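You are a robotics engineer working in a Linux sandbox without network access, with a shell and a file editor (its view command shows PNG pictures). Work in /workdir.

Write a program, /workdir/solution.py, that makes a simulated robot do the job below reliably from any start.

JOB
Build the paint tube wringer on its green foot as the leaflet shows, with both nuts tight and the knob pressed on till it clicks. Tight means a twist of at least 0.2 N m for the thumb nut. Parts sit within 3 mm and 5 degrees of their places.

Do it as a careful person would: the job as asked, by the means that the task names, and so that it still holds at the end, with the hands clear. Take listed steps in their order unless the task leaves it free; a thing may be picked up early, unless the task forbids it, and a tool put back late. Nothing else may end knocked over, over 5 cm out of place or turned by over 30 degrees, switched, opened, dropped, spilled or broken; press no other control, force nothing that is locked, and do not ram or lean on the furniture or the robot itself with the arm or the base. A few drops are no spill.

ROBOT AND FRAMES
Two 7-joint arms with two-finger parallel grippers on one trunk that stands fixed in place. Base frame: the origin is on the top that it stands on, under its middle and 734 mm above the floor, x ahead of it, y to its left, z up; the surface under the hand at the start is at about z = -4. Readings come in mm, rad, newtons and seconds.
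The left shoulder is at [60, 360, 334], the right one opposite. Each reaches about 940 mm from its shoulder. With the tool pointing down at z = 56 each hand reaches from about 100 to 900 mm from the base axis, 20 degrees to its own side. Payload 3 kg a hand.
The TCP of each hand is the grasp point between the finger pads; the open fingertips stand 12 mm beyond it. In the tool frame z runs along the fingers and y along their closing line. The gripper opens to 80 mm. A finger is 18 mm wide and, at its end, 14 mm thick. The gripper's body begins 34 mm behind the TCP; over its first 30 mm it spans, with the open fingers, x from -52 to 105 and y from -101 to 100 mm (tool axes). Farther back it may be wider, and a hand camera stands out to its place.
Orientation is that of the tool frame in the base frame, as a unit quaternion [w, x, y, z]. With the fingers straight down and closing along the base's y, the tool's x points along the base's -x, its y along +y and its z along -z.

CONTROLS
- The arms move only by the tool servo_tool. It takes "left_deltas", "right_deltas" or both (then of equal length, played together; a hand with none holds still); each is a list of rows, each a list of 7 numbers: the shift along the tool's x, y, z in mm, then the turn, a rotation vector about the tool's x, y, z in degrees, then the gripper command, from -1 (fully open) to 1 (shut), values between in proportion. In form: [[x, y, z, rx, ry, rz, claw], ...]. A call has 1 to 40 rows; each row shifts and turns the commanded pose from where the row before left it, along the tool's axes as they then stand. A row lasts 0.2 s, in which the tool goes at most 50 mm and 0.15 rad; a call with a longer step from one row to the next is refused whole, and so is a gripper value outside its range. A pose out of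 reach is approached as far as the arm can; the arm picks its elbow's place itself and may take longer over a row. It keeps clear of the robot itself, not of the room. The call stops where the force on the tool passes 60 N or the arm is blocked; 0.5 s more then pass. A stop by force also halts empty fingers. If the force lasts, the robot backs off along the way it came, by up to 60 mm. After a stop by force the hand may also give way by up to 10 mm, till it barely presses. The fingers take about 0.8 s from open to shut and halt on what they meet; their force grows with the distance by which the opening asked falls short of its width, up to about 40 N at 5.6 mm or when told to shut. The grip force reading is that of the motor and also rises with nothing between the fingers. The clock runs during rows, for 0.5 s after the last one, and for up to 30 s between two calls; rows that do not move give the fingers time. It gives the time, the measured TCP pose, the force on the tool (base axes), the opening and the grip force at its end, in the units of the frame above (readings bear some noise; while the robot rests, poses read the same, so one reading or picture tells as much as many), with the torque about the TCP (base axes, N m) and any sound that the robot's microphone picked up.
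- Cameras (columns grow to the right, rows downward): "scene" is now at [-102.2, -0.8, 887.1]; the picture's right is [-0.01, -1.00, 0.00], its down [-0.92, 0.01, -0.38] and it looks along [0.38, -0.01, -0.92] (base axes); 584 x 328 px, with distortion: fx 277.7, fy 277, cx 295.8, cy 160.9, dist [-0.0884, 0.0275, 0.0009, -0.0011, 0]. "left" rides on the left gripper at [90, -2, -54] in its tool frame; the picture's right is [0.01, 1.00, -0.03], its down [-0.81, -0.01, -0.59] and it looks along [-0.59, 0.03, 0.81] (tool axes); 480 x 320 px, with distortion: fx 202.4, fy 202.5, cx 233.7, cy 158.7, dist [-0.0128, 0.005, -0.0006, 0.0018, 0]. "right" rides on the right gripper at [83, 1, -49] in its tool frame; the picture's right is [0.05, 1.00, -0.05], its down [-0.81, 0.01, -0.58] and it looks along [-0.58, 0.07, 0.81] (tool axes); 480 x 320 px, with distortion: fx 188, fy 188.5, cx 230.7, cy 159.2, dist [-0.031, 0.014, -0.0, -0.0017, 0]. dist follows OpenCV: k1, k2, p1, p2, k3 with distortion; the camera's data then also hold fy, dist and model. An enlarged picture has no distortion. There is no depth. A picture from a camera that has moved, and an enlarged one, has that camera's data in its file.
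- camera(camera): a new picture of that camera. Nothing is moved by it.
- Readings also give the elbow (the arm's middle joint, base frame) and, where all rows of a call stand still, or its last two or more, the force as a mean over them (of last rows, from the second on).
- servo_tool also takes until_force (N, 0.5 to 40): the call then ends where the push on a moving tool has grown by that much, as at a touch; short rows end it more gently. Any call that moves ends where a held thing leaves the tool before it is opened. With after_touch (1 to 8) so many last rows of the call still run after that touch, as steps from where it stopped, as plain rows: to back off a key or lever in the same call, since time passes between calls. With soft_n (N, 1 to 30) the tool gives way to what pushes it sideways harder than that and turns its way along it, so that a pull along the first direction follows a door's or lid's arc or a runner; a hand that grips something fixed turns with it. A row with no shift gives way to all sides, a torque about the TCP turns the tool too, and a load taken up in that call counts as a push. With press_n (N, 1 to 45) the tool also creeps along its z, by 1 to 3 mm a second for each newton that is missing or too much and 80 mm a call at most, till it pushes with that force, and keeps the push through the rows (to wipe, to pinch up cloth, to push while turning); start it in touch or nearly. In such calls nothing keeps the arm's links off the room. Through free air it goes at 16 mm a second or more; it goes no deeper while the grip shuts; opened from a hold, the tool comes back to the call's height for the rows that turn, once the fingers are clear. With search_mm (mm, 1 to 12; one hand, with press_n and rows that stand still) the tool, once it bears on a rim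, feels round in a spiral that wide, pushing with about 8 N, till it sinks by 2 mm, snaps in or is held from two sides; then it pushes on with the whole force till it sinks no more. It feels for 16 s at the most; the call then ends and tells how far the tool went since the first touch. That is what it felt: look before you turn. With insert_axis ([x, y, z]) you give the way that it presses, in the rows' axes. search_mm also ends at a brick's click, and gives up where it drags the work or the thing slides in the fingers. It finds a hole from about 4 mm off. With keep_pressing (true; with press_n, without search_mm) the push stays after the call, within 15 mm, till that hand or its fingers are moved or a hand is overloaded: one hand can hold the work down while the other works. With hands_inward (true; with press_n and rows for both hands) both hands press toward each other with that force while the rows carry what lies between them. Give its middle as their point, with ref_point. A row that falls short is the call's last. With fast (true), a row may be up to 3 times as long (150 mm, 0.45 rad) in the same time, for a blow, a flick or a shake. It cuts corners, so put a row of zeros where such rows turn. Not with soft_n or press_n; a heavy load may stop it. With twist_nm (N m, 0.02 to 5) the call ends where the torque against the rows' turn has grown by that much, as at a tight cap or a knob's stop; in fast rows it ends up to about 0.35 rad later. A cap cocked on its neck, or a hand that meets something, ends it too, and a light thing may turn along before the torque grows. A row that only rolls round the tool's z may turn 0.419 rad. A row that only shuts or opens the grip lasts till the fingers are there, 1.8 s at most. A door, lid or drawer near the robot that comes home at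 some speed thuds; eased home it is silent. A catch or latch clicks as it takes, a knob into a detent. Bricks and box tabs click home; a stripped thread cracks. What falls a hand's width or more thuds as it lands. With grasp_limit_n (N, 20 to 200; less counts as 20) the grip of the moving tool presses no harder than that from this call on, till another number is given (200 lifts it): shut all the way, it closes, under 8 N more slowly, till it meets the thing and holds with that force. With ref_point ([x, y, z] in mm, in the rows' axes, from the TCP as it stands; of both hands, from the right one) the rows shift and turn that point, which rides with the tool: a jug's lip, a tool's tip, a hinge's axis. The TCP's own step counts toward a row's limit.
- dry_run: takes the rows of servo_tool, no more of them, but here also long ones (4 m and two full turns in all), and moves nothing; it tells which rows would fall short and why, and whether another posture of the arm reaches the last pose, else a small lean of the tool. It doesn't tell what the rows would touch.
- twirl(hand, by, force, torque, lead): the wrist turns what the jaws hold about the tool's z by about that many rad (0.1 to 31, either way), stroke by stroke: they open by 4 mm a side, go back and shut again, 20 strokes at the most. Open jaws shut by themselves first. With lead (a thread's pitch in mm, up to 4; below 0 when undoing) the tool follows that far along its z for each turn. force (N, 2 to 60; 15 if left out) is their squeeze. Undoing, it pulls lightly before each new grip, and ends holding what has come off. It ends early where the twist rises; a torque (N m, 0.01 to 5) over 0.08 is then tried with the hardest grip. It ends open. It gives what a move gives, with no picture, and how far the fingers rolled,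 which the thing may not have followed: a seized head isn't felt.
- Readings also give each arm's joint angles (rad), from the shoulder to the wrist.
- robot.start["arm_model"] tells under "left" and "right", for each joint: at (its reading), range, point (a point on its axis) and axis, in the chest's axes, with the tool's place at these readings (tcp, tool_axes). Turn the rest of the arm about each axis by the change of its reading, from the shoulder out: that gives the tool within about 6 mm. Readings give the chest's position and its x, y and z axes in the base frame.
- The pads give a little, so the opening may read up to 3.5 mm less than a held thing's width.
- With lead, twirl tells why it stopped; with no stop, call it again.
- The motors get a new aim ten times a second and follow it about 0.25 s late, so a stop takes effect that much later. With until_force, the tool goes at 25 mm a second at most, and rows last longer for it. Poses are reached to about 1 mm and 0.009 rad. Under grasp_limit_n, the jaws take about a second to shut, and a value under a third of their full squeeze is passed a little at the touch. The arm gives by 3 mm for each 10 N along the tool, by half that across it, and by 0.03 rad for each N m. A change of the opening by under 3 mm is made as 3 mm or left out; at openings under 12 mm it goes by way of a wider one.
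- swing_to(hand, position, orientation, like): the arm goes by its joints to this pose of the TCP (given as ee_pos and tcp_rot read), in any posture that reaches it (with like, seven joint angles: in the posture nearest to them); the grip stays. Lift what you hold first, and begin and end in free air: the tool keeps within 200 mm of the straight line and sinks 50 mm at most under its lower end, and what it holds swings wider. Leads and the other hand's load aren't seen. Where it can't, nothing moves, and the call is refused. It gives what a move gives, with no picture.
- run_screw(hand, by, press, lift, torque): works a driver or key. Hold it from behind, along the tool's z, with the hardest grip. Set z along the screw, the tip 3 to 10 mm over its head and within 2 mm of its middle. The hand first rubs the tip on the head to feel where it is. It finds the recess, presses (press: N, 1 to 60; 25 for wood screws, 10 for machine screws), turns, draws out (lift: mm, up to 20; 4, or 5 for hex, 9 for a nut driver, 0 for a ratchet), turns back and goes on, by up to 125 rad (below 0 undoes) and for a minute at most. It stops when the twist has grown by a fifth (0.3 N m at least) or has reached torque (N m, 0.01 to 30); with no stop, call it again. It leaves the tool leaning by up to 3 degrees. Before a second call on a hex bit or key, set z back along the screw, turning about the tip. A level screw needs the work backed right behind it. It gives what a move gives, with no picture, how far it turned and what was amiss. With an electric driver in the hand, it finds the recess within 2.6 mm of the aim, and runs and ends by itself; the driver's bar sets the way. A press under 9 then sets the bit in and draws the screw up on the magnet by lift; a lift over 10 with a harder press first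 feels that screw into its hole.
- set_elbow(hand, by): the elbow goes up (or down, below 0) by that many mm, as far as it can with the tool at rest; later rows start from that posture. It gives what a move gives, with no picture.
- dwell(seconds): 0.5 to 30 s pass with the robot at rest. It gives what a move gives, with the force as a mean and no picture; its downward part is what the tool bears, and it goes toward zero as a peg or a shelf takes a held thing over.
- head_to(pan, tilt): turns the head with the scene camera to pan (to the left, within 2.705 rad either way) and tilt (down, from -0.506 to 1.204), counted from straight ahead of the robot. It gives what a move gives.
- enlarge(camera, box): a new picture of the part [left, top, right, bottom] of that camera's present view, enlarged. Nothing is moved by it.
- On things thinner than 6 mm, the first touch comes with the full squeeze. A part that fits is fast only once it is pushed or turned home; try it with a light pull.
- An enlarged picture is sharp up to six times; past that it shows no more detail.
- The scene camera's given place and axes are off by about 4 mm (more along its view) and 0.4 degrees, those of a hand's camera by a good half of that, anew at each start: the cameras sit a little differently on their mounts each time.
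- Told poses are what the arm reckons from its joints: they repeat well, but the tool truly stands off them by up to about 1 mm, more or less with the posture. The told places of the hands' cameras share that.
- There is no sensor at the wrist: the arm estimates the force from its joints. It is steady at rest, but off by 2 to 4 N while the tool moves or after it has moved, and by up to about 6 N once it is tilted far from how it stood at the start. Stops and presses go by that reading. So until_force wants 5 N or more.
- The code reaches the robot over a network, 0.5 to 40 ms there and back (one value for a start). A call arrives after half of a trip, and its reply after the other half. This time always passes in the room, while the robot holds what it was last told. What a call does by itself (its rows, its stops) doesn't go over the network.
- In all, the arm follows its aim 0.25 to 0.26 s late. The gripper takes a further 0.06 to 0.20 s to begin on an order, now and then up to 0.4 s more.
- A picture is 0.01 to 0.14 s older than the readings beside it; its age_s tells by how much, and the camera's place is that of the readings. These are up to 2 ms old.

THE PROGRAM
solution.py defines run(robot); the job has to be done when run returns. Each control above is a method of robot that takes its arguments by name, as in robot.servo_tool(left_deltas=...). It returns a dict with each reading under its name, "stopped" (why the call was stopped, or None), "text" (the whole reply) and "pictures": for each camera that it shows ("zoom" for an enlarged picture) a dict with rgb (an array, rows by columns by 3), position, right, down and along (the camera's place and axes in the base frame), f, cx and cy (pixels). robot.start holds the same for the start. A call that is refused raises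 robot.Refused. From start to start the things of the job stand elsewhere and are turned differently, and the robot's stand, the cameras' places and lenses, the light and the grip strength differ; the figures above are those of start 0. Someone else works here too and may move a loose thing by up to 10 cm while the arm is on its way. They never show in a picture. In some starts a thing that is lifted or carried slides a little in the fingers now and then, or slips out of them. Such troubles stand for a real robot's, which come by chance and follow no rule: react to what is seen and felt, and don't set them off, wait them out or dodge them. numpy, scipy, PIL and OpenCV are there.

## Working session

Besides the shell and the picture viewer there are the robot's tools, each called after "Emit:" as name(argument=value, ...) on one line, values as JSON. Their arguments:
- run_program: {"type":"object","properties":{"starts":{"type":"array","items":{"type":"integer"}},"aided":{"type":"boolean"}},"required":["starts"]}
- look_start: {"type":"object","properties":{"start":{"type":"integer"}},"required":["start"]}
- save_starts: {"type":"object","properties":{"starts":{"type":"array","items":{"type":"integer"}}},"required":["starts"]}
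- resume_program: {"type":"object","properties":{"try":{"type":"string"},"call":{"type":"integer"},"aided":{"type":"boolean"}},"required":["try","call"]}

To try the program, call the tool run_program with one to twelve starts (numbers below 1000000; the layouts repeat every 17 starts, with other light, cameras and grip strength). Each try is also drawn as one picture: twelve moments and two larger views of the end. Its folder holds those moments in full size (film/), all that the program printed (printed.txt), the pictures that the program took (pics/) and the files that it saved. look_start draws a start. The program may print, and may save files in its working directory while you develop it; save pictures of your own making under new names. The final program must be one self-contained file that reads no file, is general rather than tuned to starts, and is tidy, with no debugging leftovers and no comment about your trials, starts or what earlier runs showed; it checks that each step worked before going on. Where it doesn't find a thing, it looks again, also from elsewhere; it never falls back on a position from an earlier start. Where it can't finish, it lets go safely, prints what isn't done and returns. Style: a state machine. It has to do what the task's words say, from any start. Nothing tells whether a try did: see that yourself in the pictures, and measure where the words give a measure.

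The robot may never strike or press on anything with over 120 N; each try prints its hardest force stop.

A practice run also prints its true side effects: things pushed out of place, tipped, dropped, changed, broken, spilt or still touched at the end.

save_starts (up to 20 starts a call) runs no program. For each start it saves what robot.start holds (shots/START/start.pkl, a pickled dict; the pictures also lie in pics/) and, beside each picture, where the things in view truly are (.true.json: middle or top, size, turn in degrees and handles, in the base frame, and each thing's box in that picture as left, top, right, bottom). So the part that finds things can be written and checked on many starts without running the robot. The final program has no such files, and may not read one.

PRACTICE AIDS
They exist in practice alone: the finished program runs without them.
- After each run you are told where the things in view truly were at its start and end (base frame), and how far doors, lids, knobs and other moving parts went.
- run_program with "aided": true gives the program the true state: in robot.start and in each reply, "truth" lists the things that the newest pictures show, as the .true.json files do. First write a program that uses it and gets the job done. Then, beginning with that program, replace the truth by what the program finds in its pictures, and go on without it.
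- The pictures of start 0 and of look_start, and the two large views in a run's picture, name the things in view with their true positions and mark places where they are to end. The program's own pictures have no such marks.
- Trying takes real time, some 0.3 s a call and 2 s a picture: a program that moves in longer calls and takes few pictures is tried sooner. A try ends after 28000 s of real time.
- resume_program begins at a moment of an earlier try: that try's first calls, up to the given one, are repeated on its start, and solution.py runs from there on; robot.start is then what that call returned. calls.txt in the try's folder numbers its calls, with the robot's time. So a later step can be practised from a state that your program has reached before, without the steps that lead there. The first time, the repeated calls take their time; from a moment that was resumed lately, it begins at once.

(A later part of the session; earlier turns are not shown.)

Emit:
run_program(starts=[7,8,9,10,11,12,13,14,15,16,19,22], aided=true)

```text
start 7: the program ran to its end; ended at 727 s after 411 calls; force stops 0; side effects: none; picture: runs/030_start7/film.png
truly, at the start (base frame, mm): brass saddle middle [405.0, -308.0, 10.0], turned -122.0 degrees; brass saddle middle [260.0, -405.0, 10.0], turned -78.0 degrees; spacer block middle [194.0, 43.0, 10.0], turned 35.0 degrees; spacer block middle [534.0, -469.0, 10.0], turned 168.0 degrees; top block middle [258.0, -102.0, 4.0], turned -123.0 degrees; drive roller middle [358.0, 33.0, 16.0], turned -172.0 degrees; top roller middle [414.0, 52.0, 16.0], turned -172.0 degrees; bridge plate middle [455.0, -451.0, 16.0], turned -80.0 degrees; thumb nut middle [198.0, -91.0, 1.0], turned 90.0 degrees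; thumb nut middle [333.0, -341.0, 1.0], turned 112.0 degrees; winding knob middle [446.0, -567.0, 24.0], turned 10.0 degrees; leaflet middle [614.0, -153.0, 119.0], turned -87.0 degrees; roller board middle [385.0, 48.0, -1.0], turned -82.0 degrees; bridge board middle [434.0, -493.0, 3.0], turned -80.0 degrees
truly, at the end (base frame, mm): brass saddle middle [343.0, -253.0, 23.0], turned -84.0 degrees; brass saddle middle [331.0, -143.0, 23.0], turned 96.0 degrees; spacer block middle [331.0, -143.0, 55.0], turned -84.0 degrees; spacer block middle [343.0, -254.0, 55.0], turned -84.0 degrees; drive roller middle [338.0, -210.0, 38.0], turned -174.0 degrees; top roller middle [337.0, -199.0, 71.0], turned -174.0 degrees; bridge plate middle [337.0, -198.0, 97.0], turned 96.0 degrees; thumb nut middle [359.0, -251.0, 109.0], turned -4.0 degrees; thumb nut middle [315.0, -145.0, 109.0], turned -120.0 degrees; winding knob middle [346.0, -284.0, 38.0], turned 6.0 degrees; clamp bar middle [352.0, 553.0, 9.0], turned -84.0 degrees; ledge middle [257.0, 543.0, 10.0], turned -84.0 degrees; clamp rest middle [360.0, 554.0, 0.0], turned -84.0 degrees
797s 411 calls; [411] The wringer is built.

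start 8: the program ran to its end; ended at 935 s after 524 calls; force stops 0; side effects: none; picture: runs/030_start8/film.png
truly, at the start (base frame, mm): brass saddle middle [146.0, 22.0, 12.0], turned 86.0 degrees; brass saddle middle [110.0, 130.0, 12.0], turned 143.0 degrees; spacer block middle [468.0, 67.0, 12.0], turned -144.0 degrees; spacer block middle [231.0, -141.0, 12.0], turned -138.0 degrees; top block middle [425.0, -70.0, 7.0], turned -57.0 degrees; top block middle [161.0, -214.0, 7.0], turned 116.0 degrees; drive roller middle [296.0, 177.0, 18.0], turned 149.0 degrees; top roller middle [353.0, 157.0, 18.0], turned -31.0 degrees; bridge plate middle [340.0, -304.0, 19.0], turned 118.0 degrees; thumb nut middle [328.0, -122.0, 5.0], turned -97.0 degrees; thumb nut middle [519.0, -353.0, 5.0], turned 43.0 degrees; winding knob middle [333.0, -400.0, 25.0], turned -157.0 degrees; leaflet middle [613.0, -17.0, 129.0], turned -94.0 degrees
truly, at the end (base frame, mm): brass saddle middle [327.0, -47.0, 23.0], turned -93.0 degrees; spacer block middle [327.0, -47.0, 51.0], turned -94.0 degrees; drive roller middle [329.0, -9.0, 37.0], turned -4.0 degrees; bridge plate middle [330.0, 2.0, 88.0], turned -94.0 degrees; thumb nut middle [341.0, -47.0, 98.0], turned 55.0 degrees; thumb nut middle [319.0, 50.0, 98.0], turned -91.0 degrees; winding knob middle [325.0, -74.0, 37.0], turned -4.0 degrees; steel cup middle [341.0, 536.0, 13.0], turned -147.0 degrees; steel cup middle [350.0, 611.0, 13.0], turned -150.0 degrees
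1043s 524 calls; [77] the arm did not go the planned way. | [87] [87 104s] approach ASIDE brass saddle [213.  37.   9.] right cost 13.7 lean 44 | [102] the arm did not go the planned way. x4 | [123] [123 153s] approach ASIDE brass saddle [145.  23.  11.] left cost 2.5 lean 21 | [213] the jaws missed the drive roller. | [242] the drive roller caught on its way down. | [524] The wringer is built.

start 9: the program ran to its end; ended at 842 s after 399 calls; force stops 0; side effects: none; picture: runs/030_start9/film.png
truly, at the start (base frame, mm): brass saddle middle [223.0, 143.0, 8.0], turned 134.0 degrees; brass saddle middle [446.0, 106.0, 8.0], turned 174.0 degrees; spacer block middle [408.0, 178.0, 8.0], turned 101.0 degrees; spacer block middle [297.0, 285.0, 8.0], turned -180.0 degrees; top block middle [164.0, 64.0, 3.0], turned 3.0 degrees; top block middle [333.0, -213.0, 10.0], turned -66.0 degrees; drive roller middle [425.0, 314.0, 14.0], turned 5.0 degrees; top roller middle [489.0, 332.0, 14.0], turned 5.0 degrees; bridge plate middle [430.0, -152.0, 14.0], turned -145.0 degrees; thumb nut middle [281.0, -356.0, 0.0], turned -85.0 degrees; thumb nut middle [168.0, -127.0, 0.0], turned 107.0 degrees; winding knob middle [362.0, -244.0, 21.0], turned 71.0 degrees; leaflet middle [635.0, 49.0, 122.0], turned -94.0 degrees; roller board middle [457.0, 329.0, -2.0], turned -85.0 degrees; head rail middle [526.0, 620.0, -2.0], turned 26.0 degrees; bridge board middle [374.0, -190.0, 1.0], turned -97.0 degrees
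truly, at the end (base frame, mm): brass saddle middle [350.0, 28.0, 20.0], turned -94.0 degrees; spacer block middle [351.0, 28.0, 51.0], turned -95.0 degrees; drive roller middle [354.0, 69.0, 35.0], turned -5.0 degrees; top roller middle [356.0, 80.0, 66.0], turned 175.0 degrees; bridge plate middle [355.0, 80.0, 91.0], turned -96.0 degrees; thumb nut middle [344.0, 134.0, 102.0], turned 15.0 degrees; thumb nut middle [366.0, 26.0, 102.0], turned -162.0 degrees; winding knob middle [348.0, -2.0, 35.0], turned -5.0 degrees; steel cup middle [285.0, 632.0, 8.0], turned -67.0 degrees
963s 399 calls; [399] The wringer is built.

start 10: the program ran to its end; ended at 779 s after 415 calls; force stops 0; side effects: none; picture: runs/030_start10/film.png
truly, at the start (base frame, mm): brass saddle middle [441.0, 42.0, 10.0], turned 47.0 degrees; brass saddle middle [216.0, 57.0, 10.0], turned -147.0 degrees; spacer block middle [182.0, 11.0, 10.0], turned 121.0 degrees; spacer block middle [152.0, -112.0, 10.0], turned 60.0 degrees; top block middle [290.0, 302.0, 5.0], turned 38.0 degrees; top block middle [231.0, -55.0, 5.0], turned 108.0 degrees; drive roller middle [387.0, 178.0, 17.0], turned -173.0 degrees; top roller middle [443.0, 196.0, 17.0], turned 7.0 degrees; bridge plate middle [320.0, -301.0, 17.0], turned -52.0 degrees; thumb nut middle [264.0, -148.0, 2.0], turned 68.0 degrees; thumb nut middle [447.0, -24.0, 2.0], turned -26.0 degrees; winding knob middle [362.0, -402.0, 23.0], turned 61.0 degrees; leaflet middle [610.0, -22.0, 119.0], turned -89.0 degrees; roller board middle [414.0, 192.0, 1.0], turned -83.0 degrees; bridge board middle [319.0, -345.0, 4.0], turned -52.0 degrees
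truly, at the end (base frame, mm): brass saddle middle [324.0, -96.0, 21.0], turned -88.0 degrees; spacer block middle [324.0, -96.0, 51.0], turned 91.0 degrees; drive roller middle [323.0, -56.0, 36.0], turned -178.0 degrees; top roller middle [322.0, -45.0, 65.0], turned 1.0 degrees; bridge plate middle [323.0, -45.0, 89.0], turned -88.0 degrees; thumb nut middle [306.0, 5.0, 99.0], turned -117.0 degrees; thumb nut middle [339.0, -95.0, 99.0], turned 128.0 degrees; winding knob middle [325.0, -124.0, 36.0], turned -178.0 degrees
800s 415 calls; [93] the brass saddle needs another grasp. | [415] The wringer is built.

start 11: the program ran to its end; ended at 801 s after 433 calls; force stops 0; side effects: none; picture: runs/030_start11/film.png
truly, at the start (base frame, mm): brass saddle middle [179.0, -41.0, 9.0], turned 152.0 degrees; brass saddle middle [395.0, -99.0, 9.0], turned 96.0 degrees; spacer block middle [200.0, 240.0, 9.0], turned 0.0 degrees; spacer block middle [170.0, -216.0, 9.0], turned -30.0 degrees; top block middle [326.0, 319.0, 4.0], turned 103.0 degrees; drive roller middle [307.0, 140.0, 15.0], turned -165.0 degrees; top roller middle [364.0, 167.0, 15.0], turned -165.0 degrees; bridge plate middle [442.0, -290.0, 14.0], turned -112.0 degrees; thumb nut middle [455.0, 23.0, 1.0], turned -132.0 degrees; thumb nut middle [460.0, -45.0, 1.0], turned -144.0 degrees; winding knob middle [369.0, -384.0, 23.0], turned -22.0 degrees; leaflet middle [622.0, 14.0, 135.0], turned -86.0 degrees; roller board middle [333.0, 159.0, -2.0], turned -75.0 degrees; bridge board middle [400.0, -313.0, 1.0], turned -112.0 degrees
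truly, at the end (base frame, mm): brass saddle middle [354.0, -77.0, 22.0], turned -85.0 degrees; brass saddle middle [345.0, 34.0, 22.0], turned -85.0 degrees; spacer block middle [354.0, -77.0, 54.0], turned -85.0 degrees; top block middle [354.0, -76.0, 81.0], turned 95.0 degrees; drive roller middle [351.0, -34.0, 38.0], turned -175.0 degrees; top roller middle [349.0, -22.0, 70.0], turned 5.0 degrees; bridge plate middle [349.0, -22.0, 97.0], turned -85.0 degrees; thumb nut middle [328.0, 33.0, 108.0], turned -66.0 degrees; thumb nut middle [370.0, -76.0, 108.0], turned -54.0 degrees; winding knob middle [357.0, -108.0, 38.0], turned -175.0 degrees; head rail middle [375.0, 542.0, -1.0], turned 5.0 degrees
860s 433 calls; [226] the top roller needs another grasp. | [433] The wringer is built.

start 12: the program ran to its end; ended at 822 s after 445 calls; force stops 0; side effects: none; picture: runs/030_start12/film.png
truly, at the start (base frame, mm): brass saddle middle [212.0, -73.0, 10.0], turned 101.0 degrees; brass saddle middle [97.0, -122.0, 10.0], turned -167.0 degrees; spacer block middle [63.0, 151.0, 10.0], turned -39.0 degrees; spacer block middle [228.0, -350.0, 10.0], turned -48.0 degrees; top block middle [415.0, 120.0, 5.0], turned -117.0 degrees; top block middle [156.0, -163.0, 5.0], turned 23.0 degrees; drive roller middle [449.0, -269.0, 17.0], turned 23.0 degrees; top roller middle [398.0, -304.0, 17.0], turned -157.0 degrees; bridge plate middle [288.0, 165.0, 17.0], turned 97.0 degrees; thumb nut middle [347.0, -325.0, 2.0], turned -36.0 degrees; thumb nut middle [471.0, -38.0, 2.0], turned -133.0 degrees; winding knob middle [302.0, 256.0, 23.0], turned 4.0 degrees; leaflet middle [611.0, 11.0, 122.0], turned -85.0 degrees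; roller board middle [426.0, -291.0, 1.0], turned 113.0 degrees
truly, at the end (base frame, mm): brass saddle middle [352.0, -92.0, 21.0], turned 96.0 degrees; spacer block middle [352.0, -92.0, 50.0], turned -84.0 degrees; top block middle [351.0, -92.0, 74.0], turned -84.0 degrees; drive roller middle [348.0, -53.0, 35.0], turned -174.0 degrees; top roller middle [346.0, -42.0, 64.0], turned -174.0 degrees; bridge plate middle [346.0, -43.0, 87.0], turned 95.0 degrees; thumb nut middle [327.0, 5.0, 98.0], turned 145.0 degrees; thumb nut middle [366.0, -90.0, 98.0], turned -117.0 degrees; winding knob middle [354.0, -119.0, 35.0], turned 6.0 degrees; ledge middle [290.0, 686.0, 11.0], turned -68.0 degrees
925s 445 calls; [132] the jaws missed the drive roller. | [445] The wringer is built.

start 13: the program ran to its end; ended at 347 s after 310 calls; force stops 0; side effects: wr crown0 is still touched; picture: runs/030_start13/film.png
truly, at the start (base frame, mm): brass saddle middle [160.0, 145.0, 8.0], turned 17.0 degrees; brass saddle middle [427.0, 22.0, 8.0], turned -58.0 degrees; spacer block middle [233.0, 282.0, 8.0], turned 38.0 degrees; spacer block middle [136.0, -202.0, 8.0], turned -113.0 degrees; top block middle [281.0, 229.0, 2.0], turned -88.0 degrees; top block middle [206.0, 108.0, 2.0], turned 16.0 degrees; drive roller middle [351.0, 392.0, 15.0], turned 158.0 degrees; top roller middle [415.0, 380.0, 15.0], turned 158.0 degrees; bridge plate middle [388.0, -160.0, 13.0], turned -118.0 degrees; thumb nut middle [164.0, 27.0, -1.0], turned 99.0 degrees; thumb nut middle [548.0, -244.0, -1.0], turned 100.0 degrees; winding knob middle [317.0, -238.0, 21.0], turned 152.0 degrees; leaflet middle [601.0, 141.0, 130.0], turned -88.0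 degrees; roller board middle [385.0, 392.0, -3.0], turned -112.0 degrees; head rail middle [364.0, 691.0, -2.0], turned 2.0 degrees; bridge board middle [347.0, -176.0, 0.0], turned -118.0 degrees
truly, at the end (base frame, mm): spacer block middle [315.0, 185.0, 53.0], turned 92.0 degrees; top block middle [246.0, 194.0, 189.0], turned -89.0 degrees; top block middle [320.0, 73.0, 80.0], turned 92.0 degrees; drive roller middle [317.0, 118.0, 36.0], turned 3.0 degrees; top roller middle [317.0, 131.0, 68.0], turned 3.0 degrees; bridge plate middle [388.0, -160.0, 13.0], turned -118.0 degrees; thumb nut middle [164.0, 27.0, -1.0], turned 99.0 degrees; thumb nut middle [548.0, -244.0, -1.0], turned 100.0 degrees; winding knob middle [317.0, -238.0, 21.0], turned 152.0 degrees; roller board middle [385.0, 392.0, -3.0], turned -112.0 degrees; leaflet middle [601.0, 141.0, 130.0], turned -88.0 degrees; bridge board middle [347.0, -176.0, 0.0], turned -118.0 degrees
418s 310 calls; [262] the arm did not go the planned way. | [278] the top block sits badly in the fingers. | [285] the arm did not go the planned way. x9 | [310] Not done: left top block, bridge plate, right thumb nut, left thumb nut, knob

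start 14: the program ran to its end; ended at 559 s after 392 calls; force stops 0; side effects: none; picture: runs/030_start14/film.png
truly, at the start (base frame, mm): brass saddle middle [129.0, 167.0, 9.0], turned -120.0 degrees; brass saddle middle [216.0, 4.0, 9.0], turned -92.0 degrees; spacer block middle [198.0, 429.0, 9.0], turned 141.0 degrees; spacer block middle [280.0, -263.0, 9.0], turned -132.0 degrees; top block middle [383.0, 220.0, 4.0], turned 37.0 degrees; top block middle [270.0, 45.0, 4.0], turned -87.0 degrees; drive roller middle [328.0, -106.0, 15.0], turned 166.0 degrees; top roller middle [387.0, -107.0, 15.0], turned -14.0 degrees; bridge plate middle [330.0, 468.0, 16.0], turned 78.0 degrees; thumb nut middle [125.0, -152.0, 1.0], turned 44.0 degrees; thumb nut middle [132.0, -90.0, 1.0], turned 157.0 degrees; winding knob middle [306.0, 366.0, 23.0], turned -178.0 degrees; leaflet middle [525.0, 208.0, 126.0], turned -90.0 degrees; roller board middle [359.0, -100.0, -1.0], turned -104.0 degrees
truly, at the end (base frame, mm): brass saddle middle [268.0, 222.0, 22.0], turned -89.0 degrees; spacer block middle [268.0, 222.0, 54.0], turned 91.0 degrees; top block middle [268.0, 222.0, 80.0], turned 91.0 degrees; drive roller middle [269.0, 155.0, 37.0], turned -179.0 degrees; bridge plate middle [268.0, 167.0, 95.0], turned -89.0 degrees; thumb nut middle [252.0, 222.0, 113.0], turned 16.0 degrees; thumb nut middle [285.0, 113.0, 107.0], turned -68.0 degrees; winding knob middle [306.0, 366.0, 23.0], turned -178.0 degrees; bridge board middle [304.0, 440.0, 2.0], turned -89.0 degrees; leaflet middle [525.0, 208.0, 126.0], turned -90.0 degrees; roller board middle [359.0, -101.0, -1.0], turned -104.0 degrees
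609s 392 calls; [201] the top roller is not where it was. | [382] the hand can't stand upright over the left thumb nut. x11 | [392] Not done: left thumb nut, knob

start 15: the program ran to its end; ended at 803 s after 412 calls; force stops 0; side effects: none; picture: runs/030_start15/film.png
truly, at the start (base frame, mm): brass saddle middle [372.0, -318.0, 12.0], turned 88.0 degrees; brass saddle middle [134.0, 179.0, 12.0], turned -26.0 degrees; spacer block middle [406.0, 198.0, 12.0], turned -127.0 degrees; spacer block middle [238.0, -260.0, 12.0], turned -159.0 degrees; top block middle [421.0, 109.0, 7.0], turned 61.0 degrees; top block middle [285.0, 272.0, 7.0], turned 108.0 degrees; drive roller middle [349.0, 326.0, 19.0], turned 3.0 degrees; top roller middle [413.0, 342.0, 19.0], turned 3.0 degrees; bridge plate middle [480.0, -97.0, 20.0], turned -109.0 degrees; thumb nut middle [375.0, -17.0, 4.0], turned -42.0 degrees; thumb nut middle [463.0, 50.0, 4.0], turned -64.0 degrees; winding knob middle [482.0, -221.0, 26.0], turned -162.0 degrees; leaflet middle [605.0, 130.0, 125.0], turned -83.0 degrees; bridge board middle [459.0, -154.0, 6.0], turned -72.0 degrees; roller board middle [381.0, 340.0, 2.0], turned -87.0 degrees
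truly, at the end (base frame, mm): drive roller middle [339.0, 76.0, 40.0], turned -174.0 degrees; bridge plate middle [337.0, 88.0, 96.0], turned -84.0 degrees; thumb nut middle [358.0, 36.0, 108.0], turned -21.0 degrees; thumb nut middle [316.0, 140.0, 108.0], turned -21.0 degrees; winding knob middle [346.0, 5.0, 40.0], turned 6.0 degrees; steel cup middle [247.0, 584.0, 13.0], turned -96.0 degrees
883s 412 calls; [324] the right thumb nut did not go over its stud. | [412] The wringer is built.

start 16: the program ran to its end; ended at 790 s after 404 calls; force stops 0; side effects: none; picture: runs/030_start16/film.png
truly, at the start (base frame, mm): brass saddle middle [164.0, -117.0, 15.0], turned -120.0 degrees; brass saddle middle [211.0, 73.0, 15.0], turned -32.0 degrees; spacer block middle [324.0, 316.0, 15.0], turned 64.0 degrees; spacer block middle [246.0, -4.0, 15.0], turned 76.0 degrees; top block middle [322.0, 263.0, 10.0], turned -88.0 degrees; top block middle [170.0, 15.0, 10.0], turned 174.0 degrees; drive roller middle [420.0, 241.0, 21.0], turned -7.0 degrees; top roller middle [486.0, 245.0, 21.0], turned -7.0 degrees; bridge plate middle [381.0, -269.0, 22.0], turned -111.0 degrees; thumb nut middle [390.0, -108.0, 7.0], turned 30.0 degrees; thumb nut middle [481.0, 112.0, 7.0], turned 28.0 degrees; winding knob middle [393.0, -375.0, 29.0], turned 28.0 degrees; roller board middle [454.0, 248.0, 5.0], turned -97.0 degrees; leaflet middle [622.0, -25.0, 125.0], turned -96.0 degrees
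truly, at the end (base frame, mm): brass saddle middle [334.0, -46.0, 28.0], turned -97.0 degrees; spacer block middle [346.0, 63.0, 60.0], turned 83.0 degrees; spacer block middle [334.0, -46.0, 60.0], turned 83.0 degrees; drive roller middle [339.0, -3.0, 44.0], turned -7.0 degrees; top roller middle [340.0, 9.0, 76.0], turned -7.0 degrees; bridge plate middle [340.0, 9.0, 102.0], turned -97.0 degrees; thumb nut middle [330.0, 65.0, 113.0], turned 176.0 degrees; thumb nut middle [350.0, -48.0, 113.0], turned 27.0 degrees; winding knob middle [330.0, -77.0, 44.0], turned 173.0 degrees; steel cup middle [357.0, 605.0, 15.0], turned -103.0 degrees; steel cup middle [343.0, 488.0, 15.0], turned -91.0 degrees
884s 404 calls; [404] The wringer is built.

start 19: the program ran to its end; ended at 736 s after 563 calls; force stops 1, the hardest at 73 N; side effects: wr bridge is still touched; picture: runs/030_start19/film.png
truly, at the start (base frame, mm): brass saddle middle [269.0, -284.0, 4.0], turned 151.0 degrees; brass saddle middle [180.0, -293.0, 4.0], turned -136.0 degrees; spacer block middle [389.0, -296.0, 4.0], turned 30.0 degrees; spacer block middle [380.0, -529.0, 4.0], turned 86.0 degrees; top block middle [196.0, -456.0, -1.0], turned 131.0 degrees; top block middle [38.0, -749.0, -1.0], turned -100.0 degrees; drive roller middle [318.0, -148.0, 11.0], turned 25.0 degrees; top roller middle [365.0, -113.0, 11.0], turned 25.0 degrees; bridge plate middle [320.0, -706.0, 11.0], turned -71.0 degrees; thumb nut middle [304.0, -353.0, -3.0], turned 107.0 degrees; thumb nut middle [448.0, -695.0, -3.0], turned 22.0 degrees; winding knob middle [321.0, -815.0, 17.0], turned 123.0 degrees; leaflet middle [592.0, -469.0, 118.0], turned -93.0 degrees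; head rail middle [420.0, 43.0, -4.0], turned -29.0 degrees; roller board middle [340.0, -126.0, -4.0], turned -65.0 degrees
truly, at the end (base frame, mm): brass saddle middle [305.0, -502.0, 15.0], turned 87.0 degrees; spacer block middle [305.0, -503.0, 44.0], turned 87.0 degrees; top block middle [306.0, -503.0, 67.0], turned -93.0 degrees; drive roller middle [307.0, -465.0, 29.0], turned -3.0 degrees; top roller middle [308.0, -453.0, 58.0], turned -3.0 degrees; bridge plate middle [249.0, -125.0, 239.0], turned 58.0 degrees; thumb nut middle [448.0, -695.0, -3.0], turned 22.0 degrees; winding knob middle [321.0, -815.0, 17.0], turned 123.0 degrees; roller board middle [342.0, -125.0, -4.0], turned -65.0 degrees; steel cup middle [277.0, 77.0, 4.0], turned -79.0 degrees; head rail middle [420.0, 43.0, -4.0], turned -29.0 degrees; steel cup middle [266.0, 154.0, 4.0], turned -93.0 degrees; easel base middle [379.0, 524.0, 7.0], turned -93.0 degrees
958s 563 calls;  block [ 196. -456.   -2.] right cost 6.1 lean 30 | [111] the brass saddle slipped out of the fingers. | [122] [122 227s] approach ASIDE brass saddle [ 179. -292.    4.] left cost 5.8 lean 15 | [133] the hand was stopped on its way. | [239] the arm did not go the planned way. | [315] the left spacer block caught on its way down. | [407] the arm did not go the planned way. x2 | [413] the top block sits badly in the fingers. | [422] [422 798s] approach ASIDE top block [ 398. -276.   -0.] right cost 1.9 lean 16 | [462] the arm did not go the planned way. x3 | [488] [488 890s] approach ASIDE bridge plate [ 320. -706.    9.] right cost 2.3 lean 1 | [506] the arm did not go the planned way. | [517] [517 918s] approach ASIDE bridge plate [ 410. -325.    7.] right cost 2.4 lean 1 | [531] the arm did not go the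 planned way. x10 | [563] Not done: bridge plate, right thumb nut, left thumb nut, knob

start 22: the program ran to its end; ended at 885 s after 449 calls; force stops 0; side effects: none; picture: runs/030_start22/film.png
truly, at the start (base frame, mm): brass saddle middle [104.0, 215.0, 14.0], turned 115.0 degrees; brass saddle middle [193.0, 181.0, 14.0], turned -9.0 degrees; spacer block middle [167.0, -87.0, 14.0], turned 11.0 degrees; spacer block middle [300.0, 188.0, 14.0], turned -35.0 degrees; top block middle [413.0, -31.0, 9.0], turned -49.0 degrees; top block middle [498.0, -273.0, 9.0], turned -118.0 degrees; drive roller middle [300.0, 305.0, 21.0], turned -1.0 degrees; top roller middle [363.0, 332.0, 21.0], turned 3.0 degrees; bridge plate middle [347.0, -212.0, 21.0], turned 76.0 degrees; thumb nut middle [212.0, 50.0, 6.0], turned -1.0 degrees; thumb nut middle [99.0, -227.0, 6.0], turned 113.0 degrees; winding knob middle [324.0, -315.0, 27.0], turned 141.0 degrees; leaflet middle [574.0, 83.0, 136.0], turned -87.0 degrees; head rail middle [449.0, 599.0, 5.0], turned -28.0 degrees; steel cup middle [269.0, 584.0, 13.0], turned -129.0 degrees; steel cup middle [244.0, 678.0, 13.0], turned -131.0 degrees
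truly, at the end (base frame, mm): brass saddle middle [325.0, 0.0, 26.0], turned -90.0 degrees; spacer block middle [325.0, 0.0, 55.0], turned -90.0 degrees; spacer block middle [325.0, 101.0, 55.0], turned -90.0 degrees; drive roller middle [325.0, 41.0, 40.0], turned 180.0 degrees; top roller middle [325.0, 50.0, 69.0], turned 180.0 degrees; bridge plate middle [325.0, 51.0, 93.0], turned 90.0 degrees; thumb nut middle [339.0, 1.0, 103.0], turned -149.0 degrees; thumb nut middle [310.0, 101.0, 103.0], turned 47.0 degrees; winding knob middle [325.0, -27.0, 40.0], turned 180.0 degrees; steel cup middle [269.0, 584.0, 13.0], turned -129.0 degrees
932s 449 calls; [124] the drive roller needs another grasp. x2 | [307] the bridge plate needs another grasp. | [373] the hand was stopped on its way. | [392] the arm did not go the planned way. | [449] The wringer is built.
```

```bash
cd /workdir; wc -l src/*.py; ls runs | tail -20
```

```text
   226 src/a_geom.py
   187 src/b_parts.py
   174 src/c_vision.py
   105 src/e_arm.py
   151 src/f_robot.py
   109 src/g_room.py
   191 src/h_sight.py
   308 src/i_plan.py
   519 src/k_job.py
    65 src/zz_dev.py
  2035 total
028_start0
028_start1
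029_start0
029_start2
029_start3
029_start4
029_start5
029_start6
030_start10
030_start11
030_start12
030_start13
030_start14
030_start15
030_start16
030_start19
030_start22
030_start7
030_start8
030_start9
```

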